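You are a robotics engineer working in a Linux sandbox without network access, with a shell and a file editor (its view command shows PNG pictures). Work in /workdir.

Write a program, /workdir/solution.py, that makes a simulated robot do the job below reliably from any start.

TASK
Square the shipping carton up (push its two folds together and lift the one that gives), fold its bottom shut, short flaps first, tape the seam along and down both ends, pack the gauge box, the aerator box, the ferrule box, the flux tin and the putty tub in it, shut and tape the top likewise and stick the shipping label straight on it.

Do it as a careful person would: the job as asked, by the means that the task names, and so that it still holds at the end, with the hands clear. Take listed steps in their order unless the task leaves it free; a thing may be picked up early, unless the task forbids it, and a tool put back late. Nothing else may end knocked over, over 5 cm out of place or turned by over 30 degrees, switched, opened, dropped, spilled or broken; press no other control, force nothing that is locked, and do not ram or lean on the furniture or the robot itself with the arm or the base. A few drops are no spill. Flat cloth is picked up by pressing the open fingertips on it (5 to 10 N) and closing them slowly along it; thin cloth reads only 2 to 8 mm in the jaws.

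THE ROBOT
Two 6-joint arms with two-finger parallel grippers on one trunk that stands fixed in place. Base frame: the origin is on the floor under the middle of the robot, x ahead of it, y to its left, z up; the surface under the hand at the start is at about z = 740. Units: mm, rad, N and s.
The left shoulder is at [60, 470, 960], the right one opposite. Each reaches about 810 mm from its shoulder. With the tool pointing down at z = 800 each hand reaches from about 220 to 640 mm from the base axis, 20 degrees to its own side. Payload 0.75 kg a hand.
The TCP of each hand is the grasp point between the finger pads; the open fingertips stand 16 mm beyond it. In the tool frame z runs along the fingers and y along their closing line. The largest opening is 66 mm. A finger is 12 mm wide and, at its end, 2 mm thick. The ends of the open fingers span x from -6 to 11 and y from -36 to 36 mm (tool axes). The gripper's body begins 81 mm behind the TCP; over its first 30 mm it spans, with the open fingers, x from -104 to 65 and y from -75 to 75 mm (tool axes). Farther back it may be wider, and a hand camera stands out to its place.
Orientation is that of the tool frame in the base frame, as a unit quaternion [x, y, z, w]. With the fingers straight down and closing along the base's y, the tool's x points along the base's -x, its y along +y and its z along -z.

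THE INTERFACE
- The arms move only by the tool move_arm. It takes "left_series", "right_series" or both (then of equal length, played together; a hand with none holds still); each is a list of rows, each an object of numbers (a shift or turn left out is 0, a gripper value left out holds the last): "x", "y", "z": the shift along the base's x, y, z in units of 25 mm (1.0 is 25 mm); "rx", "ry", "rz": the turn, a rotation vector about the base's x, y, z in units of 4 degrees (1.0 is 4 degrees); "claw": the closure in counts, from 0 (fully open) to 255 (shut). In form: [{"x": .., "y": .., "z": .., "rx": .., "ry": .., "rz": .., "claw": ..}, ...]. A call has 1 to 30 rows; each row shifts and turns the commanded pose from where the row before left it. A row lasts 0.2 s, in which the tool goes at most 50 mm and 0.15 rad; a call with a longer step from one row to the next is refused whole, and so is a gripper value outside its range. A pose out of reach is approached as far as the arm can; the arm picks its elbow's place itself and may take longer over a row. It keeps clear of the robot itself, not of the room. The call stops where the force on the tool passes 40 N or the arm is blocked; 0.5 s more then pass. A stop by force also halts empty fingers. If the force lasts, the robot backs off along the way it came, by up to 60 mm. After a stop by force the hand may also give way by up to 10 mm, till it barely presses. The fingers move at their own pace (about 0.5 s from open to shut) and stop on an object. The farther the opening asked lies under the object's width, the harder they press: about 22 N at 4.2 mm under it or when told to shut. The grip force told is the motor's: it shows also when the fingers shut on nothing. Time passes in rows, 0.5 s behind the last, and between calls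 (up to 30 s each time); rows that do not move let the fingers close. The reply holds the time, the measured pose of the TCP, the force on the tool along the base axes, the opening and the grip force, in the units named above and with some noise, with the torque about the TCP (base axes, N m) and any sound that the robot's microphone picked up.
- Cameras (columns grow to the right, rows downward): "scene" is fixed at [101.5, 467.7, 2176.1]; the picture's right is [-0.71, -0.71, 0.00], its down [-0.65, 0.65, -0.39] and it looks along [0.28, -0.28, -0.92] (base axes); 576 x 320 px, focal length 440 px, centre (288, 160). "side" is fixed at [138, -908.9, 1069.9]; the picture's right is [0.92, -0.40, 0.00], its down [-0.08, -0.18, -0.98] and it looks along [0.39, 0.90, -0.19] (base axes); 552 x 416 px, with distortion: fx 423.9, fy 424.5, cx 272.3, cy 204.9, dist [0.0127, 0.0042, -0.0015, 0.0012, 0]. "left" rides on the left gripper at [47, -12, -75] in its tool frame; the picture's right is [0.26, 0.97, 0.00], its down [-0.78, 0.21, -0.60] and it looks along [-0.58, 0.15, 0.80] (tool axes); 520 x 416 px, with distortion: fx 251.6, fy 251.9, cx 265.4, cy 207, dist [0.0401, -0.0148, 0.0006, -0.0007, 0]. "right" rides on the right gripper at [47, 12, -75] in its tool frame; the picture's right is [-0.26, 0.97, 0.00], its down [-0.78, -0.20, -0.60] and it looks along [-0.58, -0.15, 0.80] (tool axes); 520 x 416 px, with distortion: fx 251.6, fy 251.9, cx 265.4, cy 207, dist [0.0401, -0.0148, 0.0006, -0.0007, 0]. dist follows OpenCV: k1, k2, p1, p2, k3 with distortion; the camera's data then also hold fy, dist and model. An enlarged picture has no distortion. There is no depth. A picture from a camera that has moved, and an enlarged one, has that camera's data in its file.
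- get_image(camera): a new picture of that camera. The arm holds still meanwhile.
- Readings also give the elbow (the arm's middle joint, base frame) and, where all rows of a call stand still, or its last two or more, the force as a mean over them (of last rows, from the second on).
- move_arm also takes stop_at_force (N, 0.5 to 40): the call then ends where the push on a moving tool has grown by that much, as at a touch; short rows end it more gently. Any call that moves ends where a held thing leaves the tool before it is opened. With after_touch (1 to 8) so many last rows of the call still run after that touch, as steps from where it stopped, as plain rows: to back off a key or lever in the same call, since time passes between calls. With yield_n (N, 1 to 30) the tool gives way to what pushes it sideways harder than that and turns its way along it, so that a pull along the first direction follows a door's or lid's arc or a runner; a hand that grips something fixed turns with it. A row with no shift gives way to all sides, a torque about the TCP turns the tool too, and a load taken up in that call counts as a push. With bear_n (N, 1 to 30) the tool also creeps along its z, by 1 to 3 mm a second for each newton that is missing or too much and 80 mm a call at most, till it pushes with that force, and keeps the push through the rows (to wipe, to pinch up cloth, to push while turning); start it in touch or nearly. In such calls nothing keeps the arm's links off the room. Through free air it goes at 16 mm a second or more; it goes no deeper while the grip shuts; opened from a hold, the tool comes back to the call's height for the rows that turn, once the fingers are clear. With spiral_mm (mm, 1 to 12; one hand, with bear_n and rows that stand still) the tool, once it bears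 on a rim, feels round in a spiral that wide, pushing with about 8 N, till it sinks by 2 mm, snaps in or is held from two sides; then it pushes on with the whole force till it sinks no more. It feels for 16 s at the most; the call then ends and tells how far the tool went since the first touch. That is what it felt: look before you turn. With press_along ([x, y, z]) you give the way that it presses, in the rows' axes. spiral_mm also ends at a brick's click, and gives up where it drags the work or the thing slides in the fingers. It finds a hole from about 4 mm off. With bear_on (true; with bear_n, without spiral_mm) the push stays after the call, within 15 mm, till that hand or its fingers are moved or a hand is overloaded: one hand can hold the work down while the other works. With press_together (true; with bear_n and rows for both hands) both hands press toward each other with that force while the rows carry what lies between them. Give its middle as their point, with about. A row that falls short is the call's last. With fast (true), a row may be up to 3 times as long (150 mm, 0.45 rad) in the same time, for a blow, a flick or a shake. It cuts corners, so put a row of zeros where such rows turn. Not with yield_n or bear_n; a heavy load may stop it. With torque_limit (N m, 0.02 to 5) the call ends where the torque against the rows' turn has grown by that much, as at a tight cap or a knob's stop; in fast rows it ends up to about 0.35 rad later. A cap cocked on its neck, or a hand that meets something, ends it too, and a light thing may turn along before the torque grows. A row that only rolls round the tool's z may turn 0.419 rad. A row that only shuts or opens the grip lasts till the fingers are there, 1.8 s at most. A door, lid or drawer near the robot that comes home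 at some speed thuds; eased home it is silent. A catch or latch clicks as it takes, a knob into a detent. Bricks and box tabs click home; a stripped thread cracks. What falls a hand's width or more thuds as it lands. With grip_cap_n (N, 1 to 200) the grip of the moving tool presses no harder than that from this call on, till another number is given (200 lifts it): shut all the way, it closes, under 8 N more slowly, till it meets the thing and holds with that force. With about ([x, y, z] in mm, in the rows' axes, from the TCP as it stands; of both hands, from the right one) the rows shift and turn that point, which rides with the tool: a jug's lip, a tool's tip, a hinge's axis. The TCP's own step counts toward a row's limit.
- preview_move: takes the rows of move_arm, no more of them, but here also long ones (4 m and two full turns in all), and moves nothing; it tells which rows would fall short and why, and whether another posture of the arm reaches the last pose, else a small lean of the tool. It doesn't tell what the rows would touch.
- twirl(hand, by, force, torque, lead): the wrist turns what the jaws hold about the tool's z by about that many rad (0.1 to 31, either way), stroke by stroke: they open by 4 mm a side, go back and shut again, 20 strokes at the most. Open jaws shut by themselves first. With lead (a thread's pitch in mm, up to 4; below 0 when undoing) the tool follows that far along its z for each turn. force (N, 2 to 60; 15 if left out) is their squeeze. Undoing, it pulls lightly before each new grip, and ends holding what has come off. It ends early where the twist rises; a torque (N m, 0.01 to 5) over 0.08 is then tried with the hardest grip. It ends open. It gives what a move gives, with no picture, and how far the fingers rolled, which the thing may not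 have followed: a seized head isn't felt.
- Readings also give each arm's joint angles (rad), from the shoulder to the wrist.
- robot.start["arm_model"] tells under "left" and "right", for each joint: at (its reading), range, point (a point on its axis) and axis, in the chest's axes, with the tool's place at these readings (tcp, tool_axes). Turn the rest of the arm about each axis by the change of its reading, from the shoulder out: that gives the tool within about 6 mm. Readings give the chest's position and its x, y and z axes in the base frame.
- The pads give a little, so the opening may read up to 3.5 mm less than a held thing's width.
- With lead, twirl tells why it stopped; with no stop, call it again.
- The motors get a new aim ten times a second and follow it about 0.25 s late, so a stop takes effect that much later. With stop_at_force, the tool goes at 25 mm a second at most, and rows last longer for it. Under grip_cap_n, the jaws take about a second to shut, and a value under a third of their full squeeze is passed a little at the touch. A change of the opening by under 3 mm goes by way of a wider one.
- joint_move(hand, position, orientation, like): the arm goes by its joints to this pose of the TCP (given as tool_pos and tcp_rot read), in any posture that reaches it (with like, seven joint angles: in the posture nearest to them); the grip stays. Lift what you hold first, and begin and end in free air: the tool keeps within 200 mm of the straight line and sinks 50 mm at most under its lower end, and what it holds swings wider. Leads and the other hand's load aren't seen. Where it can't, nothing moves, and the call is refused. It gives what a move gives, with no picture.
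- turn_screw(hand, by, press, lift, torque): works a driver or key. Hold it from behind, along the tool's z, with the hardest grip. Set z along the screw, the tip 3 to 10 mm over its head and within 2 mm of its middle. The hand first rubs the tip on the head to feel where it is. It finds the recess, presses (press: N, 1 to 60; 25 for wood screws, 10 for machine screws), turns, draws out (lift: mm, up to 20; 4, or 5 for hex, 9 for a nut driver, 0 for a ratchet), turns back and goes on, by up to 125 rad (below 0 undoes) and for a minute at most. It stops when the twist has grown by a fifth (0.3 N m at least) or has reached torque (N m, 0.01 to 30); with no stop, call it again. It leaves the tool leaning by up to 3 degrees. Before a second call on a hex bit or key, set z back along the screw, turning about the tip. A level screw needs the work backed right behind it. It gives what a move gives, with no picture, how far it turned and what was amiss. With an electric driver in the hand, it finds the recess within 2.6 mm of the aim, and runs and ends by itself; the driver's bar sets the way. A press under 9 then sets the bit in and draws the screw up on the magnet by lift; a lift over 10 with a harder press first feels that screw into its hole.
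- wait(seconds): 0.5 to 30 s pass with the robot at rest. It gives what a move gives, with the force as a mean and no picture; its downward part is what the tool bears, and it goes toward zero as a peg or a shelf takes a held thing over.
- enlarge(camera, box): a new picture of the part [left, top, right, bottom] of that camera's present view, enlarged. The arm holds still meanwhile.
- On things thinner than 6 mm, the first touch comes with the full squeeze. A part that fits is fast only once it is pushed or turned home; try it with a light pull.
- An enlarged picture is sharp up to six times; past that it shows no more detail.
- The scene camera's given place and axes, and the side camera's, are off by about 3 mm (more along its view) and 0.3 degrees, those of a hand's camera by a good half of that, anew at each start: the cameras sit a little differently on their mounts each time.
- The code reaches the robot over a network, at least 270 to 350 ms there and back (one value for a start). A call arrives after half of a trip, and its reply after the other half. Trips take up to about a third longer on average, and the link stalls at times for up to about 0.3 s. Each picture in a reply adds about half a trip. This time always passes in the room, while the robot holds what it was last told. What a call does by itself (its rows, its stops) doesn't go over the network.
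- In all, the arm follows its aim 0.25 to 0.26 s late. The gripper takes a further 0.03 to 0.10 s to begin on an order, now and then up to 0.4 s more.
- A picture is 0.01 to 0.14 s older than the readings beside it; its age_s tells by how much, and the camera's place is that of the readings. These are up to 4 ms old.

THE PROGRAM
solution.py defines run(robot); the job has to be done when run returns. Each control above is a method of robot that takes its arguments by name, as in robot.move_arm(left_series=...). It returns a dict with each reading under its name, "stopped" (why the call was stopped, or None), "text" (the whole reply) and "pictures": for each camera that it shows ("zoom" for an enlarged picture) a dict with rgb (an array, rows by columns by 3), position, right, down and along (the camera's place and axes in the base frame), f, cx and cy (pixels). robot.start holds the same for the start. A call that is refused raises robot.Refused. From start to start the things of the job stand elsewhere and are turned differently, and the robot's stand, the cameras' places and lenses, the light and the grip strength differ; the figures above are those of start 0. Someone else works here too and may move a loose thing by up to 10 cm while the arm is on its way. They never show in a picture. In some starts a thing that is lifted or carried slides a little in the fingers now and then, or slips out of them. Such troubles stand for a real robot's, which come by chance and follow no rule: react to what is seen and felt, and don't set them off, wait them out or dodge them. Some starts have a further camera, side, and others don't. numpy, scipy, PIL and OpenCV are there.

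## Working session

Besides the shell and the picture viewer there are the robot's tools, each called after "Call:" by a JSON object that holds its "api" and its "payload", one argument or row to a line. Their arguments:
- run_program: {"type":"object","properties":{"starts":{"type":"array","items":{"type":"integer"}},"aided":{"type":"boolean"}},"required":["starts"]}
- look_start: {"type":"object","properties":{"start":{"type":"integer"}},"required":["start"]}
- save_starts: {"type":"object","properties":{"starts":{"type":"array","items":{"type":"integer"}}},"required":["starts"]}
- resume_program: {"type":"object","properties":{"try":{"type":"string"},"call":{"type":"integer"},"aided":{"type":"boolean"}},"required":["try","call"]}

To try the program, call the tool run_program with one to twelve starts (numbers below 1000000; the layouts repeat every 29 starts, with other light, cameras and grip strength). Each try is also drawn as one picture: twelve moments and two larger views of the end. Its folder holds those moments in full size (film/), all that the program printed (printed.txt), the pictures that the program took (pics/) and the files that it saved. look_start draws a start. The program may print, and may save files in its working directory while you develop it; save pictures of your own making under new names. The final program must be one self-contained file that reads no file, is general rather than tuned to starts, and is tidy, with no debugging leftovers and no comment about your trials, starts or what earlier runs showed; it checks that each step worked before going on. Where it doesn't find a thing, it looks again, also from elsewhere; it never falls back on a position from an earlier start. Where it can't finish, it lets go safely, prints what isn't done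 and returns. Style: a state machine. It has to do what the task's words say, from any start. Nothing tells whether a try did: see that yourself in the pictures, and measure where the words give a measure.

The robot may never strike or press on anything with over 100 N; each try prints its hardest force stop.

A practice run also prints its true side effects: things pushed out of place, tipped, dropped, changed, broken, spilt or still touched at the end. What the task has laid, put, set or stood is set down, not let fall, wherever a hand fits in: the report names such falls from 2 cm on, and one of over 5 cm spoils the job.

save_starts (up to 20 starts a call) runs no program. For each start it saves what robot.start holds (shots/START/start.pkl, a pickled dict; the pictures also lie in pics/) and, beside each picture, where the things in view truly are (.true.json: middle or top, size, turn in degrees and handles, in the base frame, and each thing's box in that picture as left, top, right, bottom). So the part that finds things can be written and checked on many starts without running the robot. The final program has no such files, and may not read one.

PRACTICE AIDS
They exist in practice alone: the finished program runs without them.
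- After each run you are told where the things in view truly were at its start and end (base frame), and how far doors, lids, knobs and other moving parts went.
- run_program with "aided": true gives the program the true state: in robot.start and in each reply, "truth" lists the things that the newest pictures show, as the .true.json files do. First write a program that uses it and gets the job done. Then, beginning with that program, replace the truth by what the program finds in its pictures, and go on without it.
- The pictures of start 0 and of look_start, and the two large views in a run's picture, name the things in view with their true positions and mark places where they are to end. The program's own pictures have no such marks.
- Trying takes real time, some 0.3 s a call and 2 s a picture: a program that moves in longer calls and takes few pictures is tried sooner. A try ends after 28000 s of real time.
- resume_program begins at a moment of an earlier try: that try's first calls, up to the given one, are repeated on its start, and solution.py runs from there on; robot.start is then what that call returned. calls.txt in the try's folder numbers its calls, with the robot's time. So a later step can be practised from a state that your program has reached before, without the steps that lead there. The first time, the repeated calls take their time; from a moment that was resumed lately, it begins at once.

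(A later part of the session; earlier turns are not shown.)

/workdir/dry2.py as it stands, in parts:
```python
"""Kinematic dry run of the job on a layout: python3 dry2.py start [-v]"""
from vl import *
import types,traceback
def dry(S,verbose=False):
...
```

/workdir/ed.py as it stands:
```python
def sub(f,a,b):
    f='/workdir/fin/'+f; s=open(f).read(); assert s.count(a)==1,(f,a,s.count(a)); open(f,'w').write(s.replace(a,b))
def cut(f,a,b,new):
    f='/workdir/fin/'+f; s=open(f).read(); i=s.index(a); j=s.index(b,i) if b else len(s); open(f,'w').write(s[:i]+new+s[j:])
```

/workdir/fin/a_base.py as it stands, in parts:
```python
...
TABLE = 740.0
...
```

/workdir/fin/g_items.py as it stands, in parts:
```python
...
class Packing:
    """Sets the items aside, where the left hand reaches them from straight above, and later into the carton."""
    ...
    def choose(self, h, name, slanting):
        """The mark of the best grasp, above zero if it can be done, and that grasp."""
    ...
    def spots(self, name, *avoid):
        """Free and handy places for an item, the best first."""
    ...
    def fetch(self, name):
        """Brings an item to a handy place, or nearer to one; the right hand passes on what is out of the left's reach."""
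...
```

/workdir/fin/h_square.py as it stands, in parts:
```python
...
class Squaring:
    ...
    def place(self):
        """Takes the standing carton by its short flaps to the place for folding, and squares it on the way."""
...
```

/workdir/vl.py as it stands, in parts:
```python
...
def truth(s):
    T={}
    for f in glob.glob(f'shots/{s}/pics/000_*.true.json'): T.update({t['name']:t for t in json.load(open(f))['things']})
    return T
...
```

```bash
cd /workdir && cat fin/g_items.py
```

```text
# ---------------------------------------------------------------- the five items

PACKING_PLACE = Frame(vec(390, 50, TABLE), 0)
FLOOR = TABLE + 2 * BOARD
# Where each item goes in the carton (along, across, height of its foot); the hand's body has to fit between the flaps.
SLOTS = {'gauge box': (-40, 33, 0), 'aerator box': (30, 38, 0), 'ferrule box': (30, -33, 0),
         'putty tub': (-40, -42, 0), 'flux tin': (-40, 33, 36)}
Grasp = namedtuple('Grasp', 'R cost')   # the hand's orientation in the item's axes


class Packing:
    """Sets the items aside, where the left hand reaches them from straight above, and later into the carton."""

    PADS = vec(2, 0, 8)
    LEEWAY = 14   # of the jaws' opening on an item, which may lie askew in them
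    REACH = 578   # of the left hand pointing down, from its shoulder

    def __init__(self, rig, eye):
        self.rig, self.eye = rig, eye
        self.foot = dict.fromkeys(ITEMS, TABLE)   # the height that each item stands at
        self.extent = None                        # the least x and the most y at which the table is known to bear an item
        self.verge = 285                          # the y from which on an item is out of the way; less if room is short
        self.lanes, self.wished = [], []          # room that has to stay free, and room that had better
        self.holding, self.packed = {}, []
        self.failed = []                          # items with the grasps that missed them

    def place(self, name):
        return self.eye.things[name].frame(self.foot[name])

    def item(self, name):
        """An item as it lies now."""
        item, lie = ITEMS[name], round(self.eye.things[name].x[3])
        return Item(item.colour, item.size[list(LIES[lie])], item.round and not lie)

    def take_down(self, name, at, tumbled=False):
        thing = self.eye.things[name]
        self.foot[name] = at.origin[2]
        thing.become(lying_item(ITEMS[name], at.origin[2]), (*at.origin[:2], at.yaw, thing.x[3]), thing.spread)
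        if tumbled:
            thing.spread, thing.turns = (10, 10, 8, 0.01), range(0, 180, 10)
            thing.others = [(lie,) for lie in range(len(LIES) - ITEMS[name].round)]
        self.eye.enter_up(name)

    def hand(self, name, at, R, back=0, up=0, gap=None):
        R = rot(Z, at.yaw) @ R
        return touch(at.at(0, 0, self.item(name).size[2] - 8 + up) - back * R[:, 2], R, self.PADS, gap=gap)

    def grasps(self, name, slanting):
        """The hand straight above an item; or also tilted, rolled and askew, to reach farther."""
        item = self.item(name)
        tilts = (0, 15, -15, 30, -30, 42, -42, 52, -52) if slanting else (0,)
        rolls = (0, 14, -14, 26, -26) if slanting and not item.round else (0,)
        skews = (0, 15, -15) if slanting and not item.round and item.size[1] < 50 else (0,)
        found = []
        for yaw, tilt, roll, skew in itertools.product(range(0, 360, 30 if item.round else 180), tilts, rolls, skews):
            R = rot(Z, yaw + skew) @ rot(X, roll) @ rot(Y, tilt) @ aim(-Z, x=X)
            misses = sum(other == name and angle(R, tried) < 5 for other, tried in self.failed)
            found.append(Grasp(R, abs(tilt) / 600 + abs(skew) / 200 + abs(roll) / 150 + 0.1 * max(misses - 1, 0)))
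        return sorted(found, key=lambda grasp: grasp.cost)

    def approach(self, name, at, R):
        gap = min(OPEN, self.item(name).size[1] + 22)
        return [self.hand(name, at, R, 40, 60, gap), self.hand(name, at, R, 15, 25, gap), self.hand(name, at, R, gap=gap)]

    def choose(self, h, name, slanting):
        """The mark of the best grasp, above zero if it can be done, and that grasp."""
        best = -9, -9, None
        for R, cost in self.grasps(name, slanting):
            if best[0] > 0.12 - cost / 3:
                break
            mark = self.rig.rate(h, self.approach(name, self.place(name), R), (name, 'table'), 4)[0]
            best = max(best, (min(mark, 0.12) - cost / 3 - (mark < 0), mark, R), key=lambda entry: entry[0])
        return best[1:]

    def pick(self, h, name, slanting):
        """Lifts an item; tells whether the hand could get at it."""
        rig, eye = self.rig, self.eye
        seen = False
        for attempt in range(4):
            if not seen:
                eye.find(name)
            expected, (mark, R) = self.place(name), self.choose(h, name, slanting)
            if mark < -0.05:
                return False
            rig.enter(h, self.approach(name, expected, R))
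            rig.settle(h, rounds=1)
            rig.wait(0.5)
            seen = eye.glance(name, h, 25)
            if (seen or attempt == 2) and self.place(name).apart(expected, 40) < 15:
                break
        else:
            raise Trouble(f'the {name} does not keep its place')
        _, over, down = self.approach(name, self.place(name), R)
        rig.go(h, over, step=20)
        rig.settle(h)
        rig.go(h, down, step=8, still=1)
        rig.settle(h, rounds=1)
        if rig.arm[h].miss()[2] < -10 or not rig.clasp(h, self.item(name).size[1], self.LEEWAY):
            self.failed.append((name, R))
            rig.grip({h: OPEN})
            rig.go(h, shifted(down, 90 * Z)._replace(gap=None))
            raise Trouble(f'the fingers missed the {name}')
        at, size = self.place(name), self.item(name).size
        if not self.item(name).round:
            R = aim(R[:, 2] * (1, 0, 1), y=Y * R[1, 1])   # the jaws line a box up
        self.holding[h] = name, R
        rig.room.pop(name, None)
        reach = size[0] / 2 - size[2] / 2
        centres = [(self.PADS + vec(k * reach, 0, 8 - size[2] / 2) @ R) for k in (-1, 0, 1)]
        rig.arm[h].held, rig.arm[h].weight = (np.column_stack([centres, [max(size[1:]) / 2] * 3]),), 1.0
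        rig.go(h, shifted(down, 70 * Z)._replace(gap=None), step=15)
        self.check(h)
        return True

    def has(self, h):
        """Whether a hand holds an item; one that has slipped out is written off."""
        if h in self.holding and not self.rig.holds(h, self.item(self.holding[h][0]).size[1], self.LEEWAY):
            name = self.holding.pop(h)[0]
            self.rig.arm[h].let_go()
            self.take_down(name, Frame(level(self.rig.arm[h].pose().p, TABLE), 0), tumbled=True)
        return h in self.holding

    def check(self, h):
        name = self.holding[h][0]
        if not self.has(h):
            raise Trouble(f'the {name} has slipped out of the fingers')

    def put(self, h, at, *way):
        """Sets the held item down at a place, by way of some poses, and goes back that way."""
        rig, (name, R) = self.rig, self.holding[h]
        rig.go(h, *way, self.hand(name, at, R, up=22), step=15)
        rig.settle(h)
        self.check(h)
        rig.go(h, self.hand(name, at, R, up=0.5), step=6, still=2)
        rig.grip({h: min(OPEN, self.item(name).size[1] + 9)})
        del self.holding[h]
        rig.arm[h].let_go()
        self.take_down(name, at)
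        rig.go(h, self.hand(name, at, R, 10, 25), *way[::-1], step=20, must=False)

    def handy(self, p, spare=0):
        """Whether a place is under the left hand and, till the carton stands, off the ground that it needs."""
        aside = p[1] >= min(self.verge, 825 - p[0]) + spare or not self.flat()
        return aside and norm((p - shoulder(LEFT))[:2]) <= self.REACH - spare

    def flat(self):
        return self.eye.things['carton'].shape is lying_carton

    def spots(self, name, *avoid):
        """Free and handy places for an item, the best first."""
        near, left = self.extent
        size, boxes = self.item(name).size, self.rig.obstacles((name, 'table', 'trunk')) + [*self.lanes, *avoid]
        outline = CIRCLE[::2] if self.item(name).round else np.array([[i, j, 0] for i in (-1, -0.5, 0, 0.5, 1) for j in (-1, 0, 1)])
        found = []
        for x, y, yaw in itertools.product(np.arange(near, 640, 8), np.arange(max(left, 292), 190, -12), (90, 0)):
            at = Frame(vec(x, y, TABLE), yaw)
            if self.handy(at.origin, 6):
                points = at.at(0, 0, 3) + (outline * size * (0.5, 0.5, 0)) @ rot(Z, yaw).T
                room = min(distance(points, box).min() for box in boxes)
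                found.append((min(room, 22) - 0.03 * x + 0.03 * min(y, 360) - 3 * (yaw == 0), room, at))
        return [at for _, room, at in sorted(found, key=lambda entry: -entry[0]) if room > 4]

    def relays(self, h):
        """Places on the flat carton, from which the left hand can take an item anew."""
        carton, best = self.eye.things['carton'].frame(), vec(390, 20 if h == RIGHT else 150, TABLE)
        on = [Frame(carton.at(i, j, 13), yaw) for i in range(-70, 200, 30) for j in (-60, -20, 20) for yaw in (50, 0, 90)]
        return sorted(on, key=lambda at: norm(at.origin - best))

    def lay_down(self, h):
        """Puts what a hand holds at a handy place; else on the flat carton, or back where it was."""
        rig, (name, R) = self.rig, self.holding[h]
        spots = self.spots(name, *self.wished) + self.spots(name) if h == LEFT else []
        spots += self.relays(h) if self.flat() and self.foot[name] == TABLE else []
        held, rig.arm[h].held = rig.arm[h].held, ()
        turned = (Frame(at.origin, at.yaw + turn) for at in spots for turn in range(0, 360, 45 if self.item(name).round else 180))
        plans = ((at, [self.hand(name, at, R, up=up, gap=self.item(name).size[1] + 9) for up in (70, 0)]) for at in turned)
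        at = next((at for at, plan in plans if rig.rate(h, plan, ('table',), 4)[0] > 0.02), self.place(name))
        rig.arm[h].held = held
        high = self.hand(name, at, R, up=75)
        rig.travel(h, rig.rate(h, [high, self.hand(name, at, R)])[1])
        self.put(h, at, high)
        if h == RIGHT:
            self.eye.rest(RIGHT)

    def empty_hands(self):
        for h in SIDES:
            if self.has(h):
                self.lay_down(h)

    def drag(self, name):
        """Draws an item nearer with the fingertips on top of it, the way that has most room."""
        rig, at, size = self.rig, self.place(name), self.item(name).size
        boxes, straight = rig.obstacles((name, 'table', 'trunk')), bearing(at.origin - shoulder(LEFT))
        room = lambda way: min(distance(at.at(0, 0, 4) - np.outer((35, 70), way), box).min() for box in boxes)
        out, way = heading(straight), max((heading(straight + k) for k in (0, -25, 25, -50, 50)), key=lambda k: min(room(k), 45))

        def plan(dip):
            pose = lambda back, up, force=0: touch(at.at(0, 0, size[2] + up) - back * way, lean(out, dip), (5, 0, 16), -force * Z, 20)
            return [pose(0, 70), pose(0, 15), pose(0, 0, 5), pose(75, 0, 5), pose(75, 60)]

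        plans = [plan(dip) for dip in (55, 45, 35)]
        _, over, down, nearer, up = plans[rig.enter(LEFT, *plans, but=(name, 'table'))]
        rig.go(LEFT, over, step=15)
        rig.settle(LEFT)
        rig.go(LEFT, down, nearer, up, step=8)
        self.take_down(name, Frame(at.origin - 70 * way, at.yaw))
        self.eye.rest(LEFT)

    def fetch(self, name):
        """Brings an item to a handy place, or nearer to one; the right hand passes on what is out of the left's reach."""
        got = self.pick(LEFT, name, True)
        if not got and self.flat() and self.pick(RIGHT, name, True):
            self.lay_down(RIGHT)
            got = self.pick(LEFT, name, True)
        if got:
            self.lay_down(LEFT)
        else:
            self.drag(name)

    def clear(self, lane, wished):
        """Moves aside the items that are in the carton's way or in a hand's lane, and the far ones that there is room for."""
        self.empty_hands()
        places = np.array([self.eye.find(name).origin for name in ITEMS])
        self.extent = self.extent or (min(places[:, 0].min(), STANDING_PLACE.origin[0] - 40), places[:, 1].max() + 30)
        self.lanes, self.wished, moves = [lane], wished, Counter()
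        far = lambda name: self.place(name).origin[0] > 600
        within = lambda name, *boxes: any(distance(self.eye.things[name].points(), box).min() < 0 for box in boxes)

        def astray(name):
            if self.handy(self.place(name).origin) and self.foot[name] == TABLE:
                return not moves[name] and (within(name, lane) or within(name, *wished) and self.spots(name, *wished))
            return moves[name] < 4

        while names := [name for name in ITEMS if astray(name) and (self.spots(name) or not far(name) and self.verge > 200)]:
            name = min(names, key=lambda name: (far(name), norm(self.place(name).origin - shoulder(LEFT))))
            if self.spots(name):
                moves[name] += 1
                self.fetch(name)
            else:
                self.verge -= 30
        self.lanes, self.wished = [], []
        if max(self.foot.values()) > TABLE:
            raise Trouble('an item still lies on the carton')

    def next_item(self):
        """The one in the hand, else one that the hand gets at from straight above; the one that goes on top comes last."""
        if self.has(LEFT) and self.holding[LEFT][1][2, 2] < -0.99:
            return self.holding[LEFT][0]
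        self.empty_hands()
        left = [name for name in SLOTS if name not in self.packed]
        return next((name for name in left[:-1] if self.choose(LEFT, name, False)[0] > 0), left[0])

    def inside(self, name):
        """Whether an item has fallen into the carton: it is seen there, or it fell there and is seen nowhere else."""
        within = lambda: np.all(np.abs(self.eye.things['carton'].frame().of(self.place(name).origin)[:2]) < (END, SIDE))
        if within():
            self.eye.rest(*SIDES)
            self.eye.glance(name, SCENE, 380, True)
        return within()

    def pack(self, name):
        rig, (i, j, z) = self.rig, SLOTS[name]
        if z:   # on the lower of the two items that it has room on
            under = min(('gauge box', 'putty tub'), key=lambda other: self.item(other).size[2])
            i, j, z = *SLOTS[under][:2], self.item(under).size[2]
        if not self.has(LEFT):
            if self.inside(name):
                self.packed.append(name)
                rig.room.pop(name, None)
                return
            if not self.pick(LEFT, name, False):
                self.fetch(name)
                return
        carton = self.eye.find('carton')
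        R = self.holding[LEFT][1]
        yaw = carton.yaw + math.copysign(90, j) - bearing(R[:, 0])
        at = Frame(carton.at(i, j, FLOOR - TABLE + z), yaw)
        way = [self.hand(name, Frame(carton.at(*over), yaw), R) for over in
               ((min(0.4 * i, 0) - 5, max(0.6 * j, -5) + 5, 205), (0.8 * i, 0.8 * j, FLOOR - TABLE + z + 48))]
        rig.enter(LEFT, way + [self.hand(name, at, R)])
        self.check(LEFT)
        self.eye.confirm()
        rig.settle(LEFT, rounds=1)
        self.put(LEFT, at, *way)
        self.packed.append(name)
        rig.room.pop(name)
```

```bash
cd /workdir && cat vl.py; diff fin_071/g_items.py fin/g_items.py; diff fin_071/y_job.py fin/y_job.py; cat fin/y_job.py
```

```text
import os; os.environ['OMP_NUM_THREADS']='1'; os.environ['OPENBLAS_NUM_THREADS']='1'
import glob as _g
exec(''.join(open(f).read() for f in sorted(_g.glob('/workdir/fin/[a-y]_*.py'))))
import json,glob,pickle,time,sys
from PIL import Image
np.set_printoptions(suppress=True, precision=1, linewidth=220)
def data(path):
    j=json.load(open(path.replace('.png','.json'))); j['rgb']=np.array(Image.open(path).convert('RGB'))
    if 'dist' in j and any(j['dist']): j['rgb']=cv2.undistort(j['rgb'],np.array([[j['f'],0,j['cx']-.5],[0,j['f'],j['cy']-.5],[0,0,1]]),np.array(j['dist']))
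    return j
def truth(s):
    T={}
    for f in glob.glob(f'shots/{s}/pics/000_*.true.json'): T.update({t['name']:t for t in json.load(open(f))['things']})
    return T
def draw(im,pic,parts,k=1,col=(0,255,255)):
    m=fill([(pic.pixel(p)+.5)*k-.5 for p in parts],pic.size*k).astype(np.uint8); im[(m-cv2.erode(m,np.ones((3,3))))>0]=col
def tile(ims,cols,out='m.png'):
    h=max(i.shape[0] for i in ims); w=max(i.shape[1] for i in ims); rows=(len(ims)+cols-1)//cols
    W=np.zeros((rows*h,cols*w,3),np.uint8)
    for k,i in enumerate(ims):
        if i.ndim==2: i=np.dstack([(i*255).astype(np.uint8)]*3)
        W[(k//cols)*h:(k//cols)*h+i.shape[0],(k%cols)*w:(k%cols)*w+i.shape[1]]=i
    Image.fromarray(W).save(out)
25c25
<         self.lanes = []                           # room that is to stay free for a hand
---
>         self.lanes, self.wished = [], []          # room that has to stay free, and room that had better
151c151
<     def spots(self, name):
---
>     def spots(self, name, *avoid):
154c154
<         size, boxes = self.item(name).size, self.rig.obstacles((name, 'table', 'trunk')) + self.lanes
---
>         size, boxes = self.item(name).size, self.rig.obstacles((name, 'table', 'trunk')) + [*self.lanes, *avoid]
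174c174,175
<         spots = (self.spots(name) if h == LEFT else []) + (self.relays(h) if self.flat() and self.foot[name] == TABLE else [])
---
>         spots = self.spots(name, *self.wished) + self.spots(name) if h == LEFT else []
>         spots += self.relays(h) if self.flat() and self.foot[name] == TABLE else []
221c222
<     def clear(self, lane):
---
>     def clear(self, lane, wished):
226c227
<         self.lanes, moves = [lane], Counter()
---
>         self.lanes, self.wished, moves = [lane], wished, Counter()
227a229
>         within = lambda name, *boxes: any(distance(self.eye.things[name].points(), box).min() < 0 for box in boxes)
231c233
<                 return not moves[name] and distance(self.eye.things[name].points(), lane).min() < 0
---
>                 return not moves[name] and (within(name, lane) or within(name, *wished) and self.spots(name, *wished))
241c243
<         self.lanes = []
---
>         self.lanes, self.wished = [], []
60c60
<         self.packing.clear(self.squaring.lane())
---
>         self.packing.clear(*self.squaring.lanes())


# ---------------------------------------------------------------- the job

class Job:
    """Each state looks at how things stand, does its part and names the next state."""

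    STEPS = ('squaring the carton up', 'folding its bottom', 'taping its bottom', 'packing the five items',
             'folding its top', 'taping its top', 'sticking the label on')
    VISITS = {'clear': 10, 'slide': 9, 'square': 10, 'pack': 20, 'fold': 9, 'carry': 8, 'take_gun': 10, 'tape': 8, 'stow_gun': 10, 'inspect': 8}

    def __init__(self, robot):
        self.rig = rig = Rig(robot)
        self.eye = eye = Eye(rig)
        self.carton = eye.things['carton']
        self.packing, self.squaring, self.folding = Packing(rig, eye), Squaring(rig, eye), Folding(rig, eye)
        self.carrying, self.taping, self.labelling = Carrying(rig, eye), Taping(rig, eye), Labelling(rig, eye)
        self.rim, self.calibrated = RIM_ON_FLAPS, set()
        self.done, self.strokes = set(), 0

    def locate(self, over=0.0):
        """The middle of the standing carton's rim, seen with the free hands out of the way."""
        self.eye.rest(*(h for h in SIDES if not self.rig.arm[h].held))
        self.eye.find('carton')
        return self.carton.frame(self.rim + over)

    def make_way(self, mark):
        self.locate()
        return self.carrying.make_way(mark, self.rim)

    def tick(self, bottom, top=None):
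        self.done.add(self.STEPS[bottom if top is None or self.rim == RIM_ON_FLAPS else top])

    def survey(self):
        rig, eye = self.rig, self.eye
        rig.room['unseen'] = [upright((600, 0, TABLE), 0, (700, 1300, 200))]
        eye.rest(*SIDES)
        del rig.room['unseen']
        for names, middle, reach in ((('carton', 'signboard', 'gun', 'label'), (500, 0), 700), (ITEMS, (480, 200), 330)):
            picture = eye.look(SCENE, np.array([[*middle, TABLE]]), reach)
            for name in names:
                eye.spot(name, picture, 330)
        for name, thing in eye.things.items():
            if thing.found:
                eye.glance(name, SCENE, 30)
        return 'calibrate'

    def calibrate(self):
        for h in SIDES:
            if h not in self.calibrated:
                self.eye.calibrate(h)
                self.calibrated.add(h)
        for name, thing in self.eye.things.items():
            if not thing.found:
                self.eye.find(name)
        return 'clear'

    def clear(self):
        self.eye.find('carton')
        self.packing.clear(*self.squaring.lanes())
        return 'slide'

    def slide(self):
        self.eye.rest(*SIDES)
        at, site = self.eye.find('carton'), self.squaring.site()
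        if site.apart(at) < 5:
            return 'square'
        self.squaring.slide(site)
        return 'slide'

    def square(self):
        at = self.eye.find('carton')
        if self.carton.x[3] < 50 and not self.squaring.suits(at, -4):
            return 'clear'
        if self.squaring.flat():
            self.squaring.open()
        elif self.carton.x[3] < 80:
            self.squaring.bend()
        else:
            return 'stand'
        return 'square'

    def stand(self):
        if self.carton.shape is lying_carton:
            self.eye.find('carton')
            self.squaring.stand()
        return 'place'

    def place(self):
        try:
            at = self.locate()
        except Trouble:
            self.squaring.expect(STANDING_PLACE, 88)
            return 'square'
        if at.apart(FOLDING_PLACE) < 25:
            self.tick(0)
            return 'fold'
        self.squaring.place()
        return 'place'

    def fold(self):
        top = self.locate()
        if top.apart(FOLDING_PLACE) > 45:
            return 'place' if self.rim == RIM_ON_FLAPS and not self.folding.begun else 'carry'
        if not self.folding.covered and (self.folding.begun or self.carton.x[6:].max() > 3):
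            self.folding.splay(top, 30 + 1.5 * min(max(*self.carton.x[6:], 0), 25))
            top = self.locate()
        if self.folding.covered:
            self.folding.both_longs(top)
        elif self.rim == RIM_ON_FLAPS:
            self.folding.bottom(top, self.locate)
        else:
            self.folding.top(top)
        self.tick(1, 4)
        self.strokes = 0
        return 'take_gun'

    def take_gun(self):
        if not self.taping.has_gun():
            if self.make_way(self.taping.mark):
                return 'take_gun'
            self.taping.take()
        return 'tape'

    def tape(self):
        if not self.taping.has_gun():
            return 'take_gun'
        top = self.locate(BOARD / 2)
        self.taping.measure()
        self.taping.hold(top)
        self.strokes += 1
        self.taping.stroke(top, 5 * ((self.strokes - 1) % 3))
        return 'stow_gun'

    def stow_gun(self):
        if not self.taping.has_gun():
            self.taping.take()
        self.taping.put_back()
        return 'inspect'

    def inspect(self):
        self.folding.expect(0, 90, 90, 90, 90)
        share, ends = self.taping.inspect(self.locate(BOARD / 2))
        if share > 0.85 and min(ends, default=40) >= 30:
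            self.tick(2, 5)
        elif self.strokes < 4:
            return 'take_gun'
        return 'turn' if self.rim == RIM_ON_FLAPS else 'take_label'

    def turn(self):
        if self.rim == RIM_ON_FLAPS:
            if self.make_way(lambda top: self.carrying.turning()[0]):
                return 'turn'
            self.carrying.turn_over()
            self.rim = RIM_ON_BOTTOM
        return 'splay'

    def splay(self):
        top = self.locate()
        if top.apart(PACKING_PLACE) > 45:
            self.carrying.carry(PACKING_PLACE, self.rim - 40)
        elif self.carton.x[6:].max() > -40:
            self.folding.splay(top, 98)
        else:
            return 'pack'
        return 'splay'

    def pack(self):
        if len(self.packing.packed) == len(ITEMS):
            self.tick(3)
            return 'carry'
        self.packing.pack(self.packing.next_item())
        return 'pack'

    def carry(self):
        if self.locate().apart(FOLDING_PLACE) < 30:
            return 'fold'
        self.carrying.carry(FOLDING_PLACE, self.rim - 40)
        return 'carry'

    def take_label(self):
        if not self.rig.arm[RIGHT].held:
            self.eye.find('label')
            if self.make_way(self.labelling.mark):
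                return 'take_label'
            self.labelling.take(self.carton.frame(self.rim + BOARD / 2))
        return 'lay_label'

    def lay_label(self):
        if self.rig.arm[RIGHT].held:
            self.labelling.lay(self.locate(BOARD / 2))
        return 'rub_label'

    def rub_label(self):
        self.labelling.rub(self.carton.frame(self.rim + BOARD / 2))
        askew = self.labelling.askew(self.locate(BOARD / 2))
        if askew is not None and abs(askew) < 8:
            self.tick(6)
        return None

    def attempt(self, action):
        """What an action gives; or, where it runs into trouble, that trouble."""
        try:
            return action()
        except (Trouble, self.rig.robot.Refused) as trouble:
            return Trouble(trouble)

    def recover(self):
        """Writes off what has left the fingers and draws the hands back."""
        self.taping.has_gun()
        for h in SIDES:
            self.packing.has(h)
        self.rig.back_off()

    def withdraw(self):
        """Sets down whatever the hands still hold and takes them clear."""
        self.attempt(self.packing.empty_hands)
        if self.taping.has_gun():
            self.attempt(self.taping.put_back)
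        elif self.rig.arm[RIGHT].held and RIGHT not in self.packing.holding:
            self.attempt(self.labelling.put_back)
        self.attempt(lambda: self.eye.rest(*SIDES))

    def run(self, state='survey'):
        visits = Counter()
        while state and visits[state] < self.VISITS.get(state, 6):
            visits[state] += 1
            outcome = self.attempt(getattr(self, state))
            if isinstance(outcome, Trouble):
                print(f'{state}: {outcome}')
                self.attempt(self.recover)
            else:
                state = outcome
        self.withdraw()
        for step in self.STEPS:
            if step not in self.done:
                print('Not done:', step)
```

```bash
cd /workdir && cat fin/h_square.py
```

```text
# ---------------------------------------------------------------- squaring the carton up

STANDING_PLACE = Frame(vec(380, -30, TABLE), -90)
FOLDING_PLACE = Frame(vec(405, -95, TABLE), -28)


def pinch(h, centre, axes, skew, bend, along, slant, roll, back=0, gap=None):
    """The fingers on a short bottom flap, which they bend outward; axes: along the carton, to its top, across it."""
    a, t, w = axes.T
    b, out = a * cos(skew) + w * sin(skew), (w * cos(skew) - a * sin(skew)) * SIGN[h]
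    hinge = centre - SIGN[h] * LONG / 2 * a + BOARD / 2 * out + along * b - SHORT_WALL / 2 * t
    R = aim((t * cos(bend[1]) - out * sin(bend[1])) * cos(slant) - b * sin(slant), x=-b * roll)
    return Pose(hinge + 62 * (out * sin(bend[0]) - t * cos(bend[0])) - back * R[:, 2], R, ZERO, gap)


class Squaring:
    """Opens the flat carton between the hands, bends its corners till it stays square and stands it bottom up."""

    AJAR, OVERBEND = 20, 135   # the angle that it rests at once opened, and the one that it is then bent to

    def __init__(self, rig, eye):
        self.rig, self.eye, self.carton = rig, eye, eye.things['carton']
        self.slant = 58    # of fingers on the table whose corners are level with the crease of the flat carton's fold
        self.post = None   # the left hand's pose when it is braced on the table
        self.tried = []    # places that the flat carton has been taken to

    def flat(self):
        return self.carton.x[3] < 11

    def stop(self, at, dip, j=0, out=0, up=0, push=ZERO):
        """The shut left hand against the fold that stays down."""
        return touch(at.at(-LONG / 2 - 2 - out, j, 2 + up), aim(at.u * cos(dip) - Z * sin(dip), x=at.v), (2.5, 0, 16), push, 0)

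    def fork(self, at, dip, j=0, out=0, up=0, push=ZERO, opened=0):
        """The upper corners of the open right fingertips at the fold that gives; at a flat one, the tips stand on the table."""
        corner = at.at(LONG / 2 + SHORT * cos(opened) + out, j, up + max(12 * cos(dip), BOARD + SHORT * sin(opened)))
        return touch(corner, aim(-at.u * cos(dip) - Z * sin(dip), x=at.u), (-6, 0, 16), push, OPEN)

    def lifting(self, at, opened, force=1.0, **more):
        """The fork on the fold's arc: slanted at first, then steep, so that it pushes toward the other fold."""
        diagonal = unit(at.u * (LONG + SHORT * cos(opened)) + Z * SHORT * sin(opened))
        return self.fork(at, np.interp(opened, (25, 50), (self.slant, 72)), opened=opened,
                         push=-force * np.interp(opened, (14, 50), (13, 6)) * diagonal, **more)

    def jaws(self, opened):
        return np.interp(opened, (30, 45, 60, 75, 86, 100, 135), (20, 25, 33, 42, 50, 57, 60))

    def cradle(self, at, opened, roll, force=1.0, back=0):
        """The right fingertips on both sides of the raised fold. Once it is square they press down, so that the table holds the carton."""
        dip, gap = np.interp(opened, (90, 140), (45, 62)), self.jaws(opened)
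        way, across = at.u * cos(dip) + Z * sin(dip), Z * cos(dip) - at.u * sin(dip)
        upper = at.at(LONG / 2 + SHORT * cos(opened) - 25, 0, 2 * BOARD + SHORT * sin(opened))
        along, down = (np.interp(opened, (25, 60, 88, 92, 102, 135), k) for k in ((11, 8, 7, 6, 3, 0), (2, 4, 7, 20, 16, 10)))
        return touch(upper - gap / 2 * across + back * way, aim(-way, x=roll * at.v), (2.5, 0, 16),
                     -force * (along * at.u + down * Z), np.interp(opened, (10, 20), (44, OPEN)) if back else None)

    def clamps(self, h, at, goal):
        """Ways for a hand to get at its fold and to go with it."""
        hand = self.stop if h == LEFT else functools.partial(self.fork, opened=0 if self.flat() else self.carton.x[3] - 3)
        for dip, j in itertools.product((75, 62, 50, 86), (0, -45, 45, -90)):
            yield [hand(at, dip, j, 6, 90), hand(at, dip, j, 9, 12), hand(at, dip, j, 9),
                   *(hand(k, dip, j, 0, 2 if h == LEFT else 1, 4.5 * SIGN[h] * k.u - 0.5 * Z)
                     for k in (at, Frame(at.toward(goal, 0.3).origin, at.yaw), goal)),
                   hand(goal, dip, j, 10, 3), hand(goal, dip, j, 10, 90)]

    def lanes(self):
        """The room that the left hand needs beside the flat carton, and what it and the carton would like where that is best opened."""
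        site = self.site(*ITEMS)
        return (self.carton.frame().box((-LONG / 2 - 20, 0, 20), (70, 70, 60)),
                [site.box((-LONG / 2 - 85, 0, 20), (190, 100, 60)), site.box((-LONG / 2 - 35, 0, 20), (90, 280, 60))])

    def arc(self, first, last):
        return np.linspace(first, last, 2 + int(abs(last - first) / 11))

    def stops(self, at):
        return [self.stop(at, 50, out=out, up=up) for out, up in ((45, 200), (10, 90), (10, 15))]

    def lifts(self, at):
        return [self.fork(at, 74, out=10, up=up) for up in (90, 20, 0)] + [self.lifting(at, a) for a in self.arc(0, 76)]

    def cradles(self, at, opened, roll):
        ready = self.cradle(at, opened, roll, 0, 45)
        return [shifted(ready, 50 * Z), ready] + [self.cradle(at, a, roll) for a in self.arc(opened, self.OVERBEND)]

    def suits(self, at, spare, *but):
        """Whether there is room at a place to open the carton, and the hands can do all that it takes."""
        mark = lambda h, plan: self.rig.rate(h, plan, ('carton', 'table', *but))[0]
        rim = np.array([at.at(i, j, max(8, -135 - i)) for i in range(-175, 301, 25) for j in np.linspace(-137, 137, 7)])
        return (min(distance(rim, box).min() for box in self.rig.obstacles(('carton', 'table', 'trunk', *but))) > spare
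                and mark(LEFT, [*self.stops(at), self.stop(at, 50, out=10)]) > spare / 200 - 0.03
                and mark(RIGHT, self.lifts(at)) > spare / 200 - 0.03
                and max(mark(RIGHT, self.cradles(at, self.AJAR, roll)) for roll in (1, -1)) > spare / 200 - 0.03)

    def site(self, *but):
        """The nearest to the best place for opening the carton and standing it up that has room for it, some things left aside."""
        now = self.carton.frame()
        sites = [Frame(vec(x, y, TABLE), yaw) for x in range(495, 400, -15) for y in range(-70, 111, 15)
                 for yaw in (-90, -97, -83, -104, -76)]

        def cost(at):
            return (abs(at.origin[0] - 480) + 0.3 * abs(at.origin[1] + 40) + 3 * abs(at.yaw + 90)
                    + (-25 * (1 + len(self.tried)) if at is now else 40 * sum(at.apart(other) < 1 for other in self.tried)))

        def good(at):
            nearby = [] if at is now else [Frame(at.origin + 5 * k * X, at.yaw + 3 * k) for k in (-1, 1)]
            return self.suits(at, 10 if nearby else 4, *but) and all(map(fair, [*nearby, Frame(at.at(-25, 0), at.yaw)]))

        def fair(at):
            return self.suits(at, 2, *but)

        for fits in (good, fair):
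            for at in sorted([now] + sites, key=cost):
                if fits(at) and (but or self.tipping(at, 92)[0] > 0):
                    return at
        if self.suits(now, -4, *but):
            return now
        raise Trouble('there is no room to open the carton')

    def land(self, poses):
        """Stands fingertips on the table, and takes the height that they meet it at for that of the poses."""
        self.rig.move({h: pose._replace(push=-5 * Z) for h, pose in poses.items()}, step=7, still=1)
        for h in poses:
            self.rig.nudge(h, -np.clip(self.rig.arm[h].miss()[2], -8, 8) * Z)
        self.rig.move({h: pose._replace(push=1.5 * Z) for h, pose in poses.items()})

    def slide(self, goal):
        """Takes the flat carton to a place between the two hands."""
        rig, at, plans = self.rig, self.carton.frame(), {}
        self.tried.append(goal)
        for h in SIDES:
            ways = list(self.clamps(h, at, goal))
            plans[h] = ways[rig.enter(h, *ways, but=('carton', 'table'), bias=0.004)]
        part = lambda i, k: {h: plan[i:k] for h, plan in plans.items()}
        self.eye.confirm()
        rig.move(part(1, 2), step=20)
        rig.settle(*SIDES)
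        self.land({h: plan[2] for h, plan in plans.items() if h == LEFT or self.flat()})
        rig.move(part(3, 4), step=6, still=1)
        rig.move(part(4, 6), step=12, turn=3, still=1)
        self.carton.x[:3] = *goal.origin[:2], goal.yaw
        self.eye.enter_up('carton')
        rig.move(part(6, 8), step=15)

    def brace(self, at, ready):
        """Brings the right hand to a pose and stands the left firmly on the table, just outside its fold."""
        rig = self.rig
        rig.enter(LEFT, [*self.stops(at)[1:], self.stops(at)[0]])
        self.eye.confirm()
        rig.move({LEFT: self.stops(at)[-1], RIGHT: ready}, step=20)
        rig.settle(*SIDES)
        for force in (14, 10, 7):
            self.post = self.stop(at, 50, out=9, push=-force * Z)
            if rig.go(LEFT, self.post._replace(push=self.post.push / 2), self.post, step=7, still=1, must=force == 7):
                return

    def against(self, at):
        """Where the carton lies once it is up against the left fingertips."""
        left = self.rig.arm[LEFT].pose()
        return Frame(at.at(at.of(left.p + left.R @ TIP)[0] + LONG / 2 - 3, 0), at.yaw)

    def press(self, *poses, share=0.38, **pace):
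        """Moves the right hand; the braced left one pushes back with a share of that force."""
        posts = [self.post._replace(push=self.post.push - share * level(pose.push, 0)) for pose in poses]
        return self.rig.move({RIGHT: list(poses), LEFT: posts}, **pace)

    def shove(self, at):
        """Pushes the flat carton up against the left hand."""
        for force in (5, 8, 11):
            self.press(self.fork(self.against(at), 74, up=1.5, push=-force * at.u), step=5, still=2)
            if self.span() < LONG + SHORT + 2:
                return

    def expect(self, at, opened):
        self.carton.become(lying_carton, (*at.origin[:2], at.yaw, opened), (20, 20, 5, 12), others=(85, 55, 25, 2))
        self.eye.enter_up('carton')

    def span(self):
        """How far apart the fingertips at the two folds are."""
        left, right = (self.rig.arm[h].pose() for h in SIDES)
        return norm(right.p + right.R @ vec(-6, 0, 16) - left.p - left.R @ TIP)

    def catch(self, home):
        """Lifts the fold under pressure. Only a push right on the crease opens the carton: tells whether this one did."""
        closer = np.clip(self.span(), LONG + SHORT - 7, LONG + SHORT) - 9
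        pressing = lambda force, up: self.fork(home, self.slant, up=up, push=-force * home.u)
        self.press(self.fork(home, 74, out=6), self.fork(home, self.slant, out=5, push=-2 * Z), step=6, turn=5, still=1)
        self.press(pressing(6, 0), step=4, still=1, must=False)
        self.press(pressing(6, 8), pressing(7, 14), pressing(8, 25), step=2.5, must=False)
        self.press(pressing(14, 25), step=5, still=2, must=False)
        if self.span() < closer:   # the corners were too high, and have slipped over the fold
            back, change = [pressing(0, 38), self.fork(home, 74, out=12, up=28)], 4
        else:
            self.press(self.lifting(home, 20), self.lifting(home, 35), step=8, still=2, must=False)
            if self.span() < closer:
                return True
            back, change = [pressing(6, 60), pressing(4, 25), pressing(2, 4)], -6
        self.press(*back, self.fork(home, 74, out=10, up=3), self.fork(home, 74, out=10), step=8)
        self.slant = self.slant + change if 44 < self.slant + change < 68 else 59
        return False

    def open(self):
        """Pushes the folds together and lifts the one that gives."""
        rig, at = self.rig, self.carton.frame()
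        plan = self.lifts(at)
        rig.enter(RIGHT, plan)
        self.brace(at, plan[1])
        self.land({RIGHT: plan[2]})
        for _ in range(4):
            self.shove(at)
            if self.catch(self.against(at)):
                break
        else:
            raise Trouble('the carton does not open')
        home = self.against(at)
        self.press(*(self.lifting(home, a) for a in self.arc(44, 76)), step=10, must=False)
        rig.wait(10)
        self.expect(home, self.AJAR)
        rig.move({RIGHT: [self.lifting(home, a, 0) for a in self.arc(65, 22)], LEFT: self.stop(at, 50, out=9, push=-4 * Z)}, step=12)
        rig.move({RIGHT: [self.lifting(home, 22, 0, out=30, up=up) for up in (10, 90)], LEFT: self.stops(at)[:0:-1]}, step=25)

    def bend(self):
        """Pushes the opened carton far past square, since its creases give a third of that back."""
        rig, at, seen = self.rig, self.carton.frame(), self.carton.x[3]
        opened = min(seen, self.AJAR) if seen < 28 else seen
        roll = (1, -1)[rig.enter(RIGHT, *(self.cradles(at, opened, roll) for roll in (1, -1)), but=('carton',))]
        cradle = lambda a, *more: self.cradle(home, a, roll, *more)
        behind = lambda: -rig.arm[RIGHT].miss() @ at.u

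        def let_back(first, last):
            rig.nudge(RIGHT, max(0, -8 - rig.arm[RIGHT].miss()[2]) * Z)
            rig.go(RIGHT, *(cradle(a, 0) for a in self.arc(first, last)), cradle(last - 5, 0, 45),
                   shifted(cradle(last - 5, 0, 45), 40 * Z), step=15)

        def widen(a):
            """A smaller step would go by way of a wide opening, in which the fold slips deep and is then crushed."""
            if self.jaws(a) > rig.arm[RIGHT].width:
                rig.grip({RIGHT: max(self.jaws(a), rig.arm[RIGHT].width + 5)})

        self.brace(at, self.cradle(at, opened, roll, 0, 45))
        rig.go(RIGHT, self.cradle(at, opened, roll, 0, -2), step=8, still=1)
        rig.grip({RIGHT: self.jaws(opened)})
        trim = rig.arm[RIGHT].trim
        for first, last in np.maximum(((0, 45), (55, 70), (80, 82), *[(88, 88)] * 4), opened):
            home = self.against(at)
            if not self.press(*map(cradle, self.arc(first, last)), share=0.7, step=8, still=1, must=False):
                self.press(cradle(last), share=0.7, step=5, still=1, must=False)
            if last < 88:
                widen(last + 11)
            elif behind() < 5:
                break
            else:
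                rig.nudge(RIGHT, -0.7 * behind() * at.u)
        if behind() > 16:
            rig.arm[RIGHT].trim = trim
            let_back(70, 28)
            raise Trouble('the carton does not open')
        self.expect(home, 87)
        self.press(cradle(92), share=0.7, step=8, must=False)
        away = [self.stop(at, 50, out=28, up=20), self.stop(at, 50, out=45, up=60), self.stops(at)[0]]
        rig.move({RIGHT: [cradle(97), cradle(102)], LEFT: away}, step=14, must=False)
        rig.arm[RIGHT].trim = trim
        if rig.arm[RIGHT].miss()[2] > 14:
            raise Trouble('the carton has slipped from under the fingers')
        rig.go(RIGHT, *map(cradle, self.arc(108, self.OVERBEND)), step=10, still=1, must=False)
        rig.wait(12)
        let_back(self.OVERBEND - 8, 85)

    def turned(self, h, start, k, hold, lift=15, **more):
        """A hand's pose when the carton is at k on its way from lying to standing."""
        at, opened = start
        skew = opened + (90 - opened) * k
        axes = rot(Z, wrap(STANDING_PLACE.yaw - at.yaw) * k) @ rot(at.u, -90 * k) @ rot(Z, at.yaw)
        height = lift + (FLAP + LONG_WALL / 2) * sin(90 * k) + (BOARD + SHORT / 2 * sin(skew)) * cos(90 * k)
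        centre = at.at(SHORT / 2 * cos(opened), 0) * (1 - k) + STANDING_PLACE.origin * k + height * Z
        return pinch(h, centre, axes, skew, more.pop('bend', [15 + 5 * k * SIGN[h]] * 2), 25, *hold, **more)

    def tipping(self, at, opened):
        """The mark of the best way to stand the carton up, where it lies or after shifting it, and each hand's poses for that."""
        def plan(h, via, hold):
            first = lambda back: self.turned(h, (at, opened), 0, hold, lift=0, bend=(0, 12), back=back, gap=56)
            return ([first(70), first(45), first(0), self.turned(h, (at, opened), 0, hold, lift=0, bend=(6, 12), gap=0),
                     self.turned(h, (at, opened), 0, hold)]
                    + [self.turned(h, (via, opened), k, hold) for k in (0, 0.15, 0.3, 0.5, 0.7, 0.85, 1)]
                    + [self.turned(h, (via, opened), 1, hold, lift=-2)])

        best = -9, None
        for via in (at, Frame(at.origin, -90), Frame(vec(455, -40, TABLE), -90)):
            holds = list(itertools.product((5, 15, 10, 0, 20, 25, 30, 40), (1, -1)))
            found = self.rig.pair({h: [plan(h, via, hold) for hold in holds] for h in SIDES}, ('carton',))
            best = max(best, found, key=lambda entry: entry[0])
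            if best[0] > 0.08:
                break
        return best

    def stand(self):
        """Takes the lying carton by its short bottom flaps, tips it up and sets it down."""
        rig, plans = self.rig, self.tipping(self.carton.frame(), self.carton.x[3])[1]
        part = lambda i, k: {h: plans[h][i:k] for h in SIDES}
        for h in SIDES:
            rig.enter(h, plans[h], but=('carton',))
        self.eye.confirm()
        rig.move(part(1, 2), step=20)
        rig.settle(*SIDES)
        rig.move(part(2, 3), step=10, still=1)
        rig.move(part(3, 4), step=3, still=3)
        if not all(rig.holds(h, BOARD) for h in SIDES):
            raise Trouble('the fingers missed a flap')
        for h in SIDES:
            rig.arm[h].weight = 0.7
        rig.see_through(part(4, -1), step=15, turn=5)
        self.carton.become(standing_carton(RIM_ON_FLAPS), (*STANDING_PLACE.origin[:2], STANDING_PLACE.yaw, 88, -5, -5, 0, 0),
                           (20, 20, 6, 8, 6, 6, 3, 3))
        self.release(part(-1, None))

    def release(self, poses):
        rig = self.rig
        for h in SIDES:
            rig.arm[h].weight = 0.0
        rig.move(poses, step=5, still=1)
        rig.grip(dict.fromkeys(SIDES, 45))
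        self.eye.enter_up('carton')
        rig.move({h: shifted(rig.arm[h].goal, -55 * rig.arm[h].goal.R[:, 2])._replace(gap=None) for h in SIDES},
                 step=15, must=False)

    def place(self):
        """Takes the standing carton by its short flaps to the place for folding, and squares it on the way."""
        rig, (at, skew), holds = self.rig, (self.carton.frame(), self.carton.x[3]), {}

        def pose(h, k, hold, lift=0, bend=1.0, skewed=None, **more):
            frame, lean_out = at.toward(FOLDING_PLACE, k), hold[0] * (0.7 + 0.3 * k)
            return pinch(h, frame.at(0, 0, FLAP + LONG_WALL / 2 + lift), np.column_stack([frame.u, -Z, frame.v]),
                         skew + (90 - skew) * k if skewed is None else skewed, (lean_out * bend, lean_out), 0, *hold[1:], **more)

        def plan(h, hold):
            return [pose(h, 0, hold, bend=0.3, back=back, gap=OPEN) for back in (75, 45, 0)] + [pose(h, k, hold, 12) for k in (0, 0.5, 1)]

        for h in SIDES:
            options = list(itertools.product((15, 5, 22), (-10, -20, 0), (1, -1)))
            holds[h] = options[rig.enter(h, *(plan(h, hold) for hold in options), but=('carton',), bias=0.002)]
        part = lambda i, k: {h: plan(h, holds[h])[i:k] for h in SIDES}
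        self.eye.confirm()
        rig.move(part(1, 2), step=20)
        rig.settle(*SIDES)
        rig.move(part(2, 3), step=10)
        rig.grip(dict.fromkeys(SIDES, 0))
        if not all(rig.holds(h, BOARD) for h in SIDES):
            raise Trouble('the fingers missed a flap')
        for h in SIDES:
            rig.arm[h].weight = 0.3
        rig.see_through(part(3, 6), step=12, turn=4)
        rig.settle(*SIDES, rounds=1)
        self.carton.x[:4] = *FOLDING_PLACE.origin[:2], FOLDING_PLACE.yaw, 88
        self.release({h: pose(h, 1, holds[h], -2) for h in SIDES})
```

```bash
cd /workdir && sed 's#/workdir/fin/#/workdir/fin_071/#' vl.py > vl71.py && sed 's/from vl import/from vl71 import/' dry2.py > dry71.py && (python3 dry71.py 24 | grep -v JUMP) & cd /workdir; cat > t77.py <<'EOF'
from dry2 import *
import dry2
_p=Packing.pick; _l=Packing.lay_down
def pick(s,h,n,sl):
    m=s.choose(h,n,sl)[0]; r=_p(s,h,n,sl); print('pick',h,n,s.place(n).origin.round(),round(s.place(n).yaw),'mark %.2f'%m,r, 'spots',len(s.spots(n)),len(s.spots(n,*s.wished)), s.verge); return r
def lay(s,h):
    n,R=s.holding[h]; _l(s,h); print(' lay',h,n,s.place(n).origin.round(),round(s.place(n).yaw),R[:,2].round(2))
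Packing.pick=pick; Packing.lay_down=lay
dry(24)
EOF
python3 t77.py | grep -v JUMP; wait
```

```text
pick left gauge box [338. 273. 740.] -63 mark 0.25 True spots 98 48 285
 lay left gauge box [338. 303. 740.] 90 [ 0.  0. -1.]
pick left flux tin [400. 158. 740.] -120 mark 0.26 True spots 70 57 285
 lay left flux tin [410. 303. 740.] 90 [ 0.  0. -1.]
pick left putty tub [670. 161. 740.] 61 mark 0.21 True spots 34 26 285
 lay left putty tub [482. 303. 740.] 90 [-0.  -0.7 -0.7]
pick left aerator box [615.  56. 740.] -94 mark 0.10 True spots 2 1 285
 lay left aerator box [415. -45. 753.] 0 [ 0.5  0.  -0.8]
pick left aerator box [415. -45. 753.] 0 mark 0.17 True spots 2 1 285
 lay left aerator box [415. -45. 753.] 0 [ 0.5  0.  -0.9]
pick left aerator box [415. -45. 753.] 0 mark 0.17 True spots 2 1 285
 lay left aerator box [415. -45. 753.] 0 [ 0.5  0.  -0.9]
pick left aerator box [415. -45. 753.] 0 mark 0.17 True spots 2 1 285
 lay left aerator box [415. -45. 753.] 0 [ 0.5  0.  -0.9]
24 t177 ga[338, 303] fl[410, 303] pu[482, 303] ae[415, -45] ae[415, -45] ae[415, -45] ae[415, -45] TROUBLE clear: an item still lies on the carton |
24 t1266 ga[338, 303] fl[418, 303] pu[498, 303] ae[338, 303] site[475, -115, -90] negrtake_label | fold(arms=3) fold2(arms=3) take_label(r:table=-3)
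```

```bash
cd /workdir && sed 's/dry2/dry71/g; s/,len(s.spots(n,\*s.wished))//' t77.py > t78.py && python3 t78.py | grep -v JUMP; python3 - <<'EOF'
from vl import *
T=truth(24)
for k,v in T.items(): print(k,v.get('centre'),v.get('yaw'),v.get('size'))
EOF
```

```text
pick left gauge box [338. 273. 740.] -63 mark 0.25 True spots 98 285
 lay left gauge box [338. 303. 740.] 90 [ 0.  0. -1.]
pick left flux tin [400. 158. 740.] -120 mark 0.26 True spots 70 285
 lay left flux tin [418. 303. 740.] 90 [ 0.  0. -1.]
pick left putty tub [670. 161. 740.] 61 mark 0.21 True spots 30 285
 lay left putty tub [498. 303. 740.] 90 [-0.  -0.7 -0.7]
pick left gauge box [338. 303. 740.] 90 mark 0.27 True spots 248 285
pick left ferrule box [587. 252. 740.] -86 mark 0.18 True spots 357 285
pick left putty tub [498. 303. 740.] 90 mark 0.26 True spots 486 285
pick left aerator box [615.  56. 740.] -94 mark -0.18 False spots 477 285
pick left aerator box [615.  56. 740.] -94 mark 0.03 True spots 477 285
 lay left aerator box [338. 303. 740.] 270 [ 0.8  0.  -0.6]
pick left aerator box [338. 303. 740.] 270 mark 0.22 True spots 477 285
pick left flux tin [418. 303. 740.] 90 mark 0.25 True spots 630 285
24 t1266 ga[338, 303] fl[418, 303] pu[498, 303] ae[338, 303] site[475, -115, -90] negrtake_label | fold(arms=3) fold2(arms=3) take_label(r:table=-3)
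shipping carton [475.0, -115.0, 742.0] -90.0 [240.0, 101.0, 4.0]
gauge box [338.0, 273.0, 758.0] -63.0 [78.0, 54.0, 36.0]
shipping carton inside None -90.0 [228.0, 158.0]
aerator box [615.0, 56.0, 755.0] -94.0 [60.0, 45.0, 30.0]
ferrule box [587.0, 252.0, 754.0] -86.0 [70.0, 40.0, 28.0]
flux tin [400.0, 158.0, 752.0] -120.0 [54.0, 54.0, 24.0]
putty tub [670.0, 161.0, 759.0] 61.0 [54.0, 54.0, 38.0]
shipping label [695.0, -475.0, 815.0] -90.0 [76.0, 114.0, 0.0]
shipping carton back bottom flap [381.0, -285.0, 752.0] None None
shipping carton front bottom flap [381.0, -115.0, 742.0] None None
shipping carton back wall [475.0, -285.0, 752.0] None None
shipping carton left bottom flap [385.0, -80.0, 749.0] None None
shipping carton left wall [475.0, -80.0, 749.0] None None
shipping carton back top flap [569.0, -285.0, 752.0] None None
shipping carton front top flap [569.0, -115.0, 742.0] None None
shipping carton left top flap [565.0, -80.0, 749.0] None None
```

```bash
cd /workdir && cat > e_20.py <<'EOF'
from ed import *
sub('g_items.py',"""            if self.spots(name):
                moves[name] += 1
                self.fetch(name)
            else:
                self.verge -= 30
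""","""            room = len(self.spots(name))
            if room:
                moves[name] += 1
                self.fetch(name)
            if not room or self.foot[name] > TABLE and (room < 8 or moves[name] > 1):
                self.verge -= 30
""")
EOF
python3 e_20.py; python3 t77.py | grep -v JUMP
```

```text
pick left gauge box [338. 273. 740.] -63 mark 0.25 True spots 98 48 285
 lay left gauge box [338. 303. 740.] 90 [ 0.  0. -1.]
pick left flux tin [400. 158. 740.] -120 mark 0.26 True spots 70 57 285
 lay left flux tin [410. 303. 740.] 90 [ 0.  0. -1.]
pick left putty tub [670. 161. 740.] 61 mark 0.21 True spots 34 26 285
 lay left putty tub [482. 303. 740.] 90 [-0.  -0.7 -0.7]
pick left aerator box [615.  56. 740.] -94 mark 0.10 True spots 2 1 285
 lay left aerator box [415. -45. 753.] 0 [ 0.5  0.  -0.8]
pick left aerator box [415. -45. 753.] 0 mark 0.17 True spots 4 1 255
 lay left aerator box [415. -45. 753.] 0 [ 0.5  0.  -0.9]
pick left aerator box [415. -45. 753.] 0 mark 0.17 True spots 67 11 225
 lay left aerator box [370. 231. 740.] 180 [ 0.5  0.  -0.9]
pick left gauge box [338. 303. 740.] 90 mark 0.15 True spots 106 106 225
pick left ferrule box [587. 252. 740.] -86 mark 0.18 True spots 242 242 225
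pick left putty tub [482. 303. 740.] 90 mark 0.26 True spots 351 351 225
pick left aerator box [370. 231. 740.] 180 mark -0.15 False spots 477 477 225
pick left aerator box [370. 231. 740.] 180 mark 0.11 True spots 477 477 225
 lay left aerator box [338. 303. 740.] 270 [-0.1  0.  -1. ]
pick left aerator box [338. 303. 740.] 270 mark 0.15 True spots 477 477 225
pick left flux tin [410. 303. 740.] 90 mark 0.25 True spots 630 630 225
24 t1350 ga[338, 303] fl[410, 303] pu[482, 303] ae[415, -45] ae[415, -45] ae[370, 231] ae[338, 303] site[480, -40, -90] negrtake_label | fold(arms=3) fold2(arms=3) take_label(r:table=-3)
```

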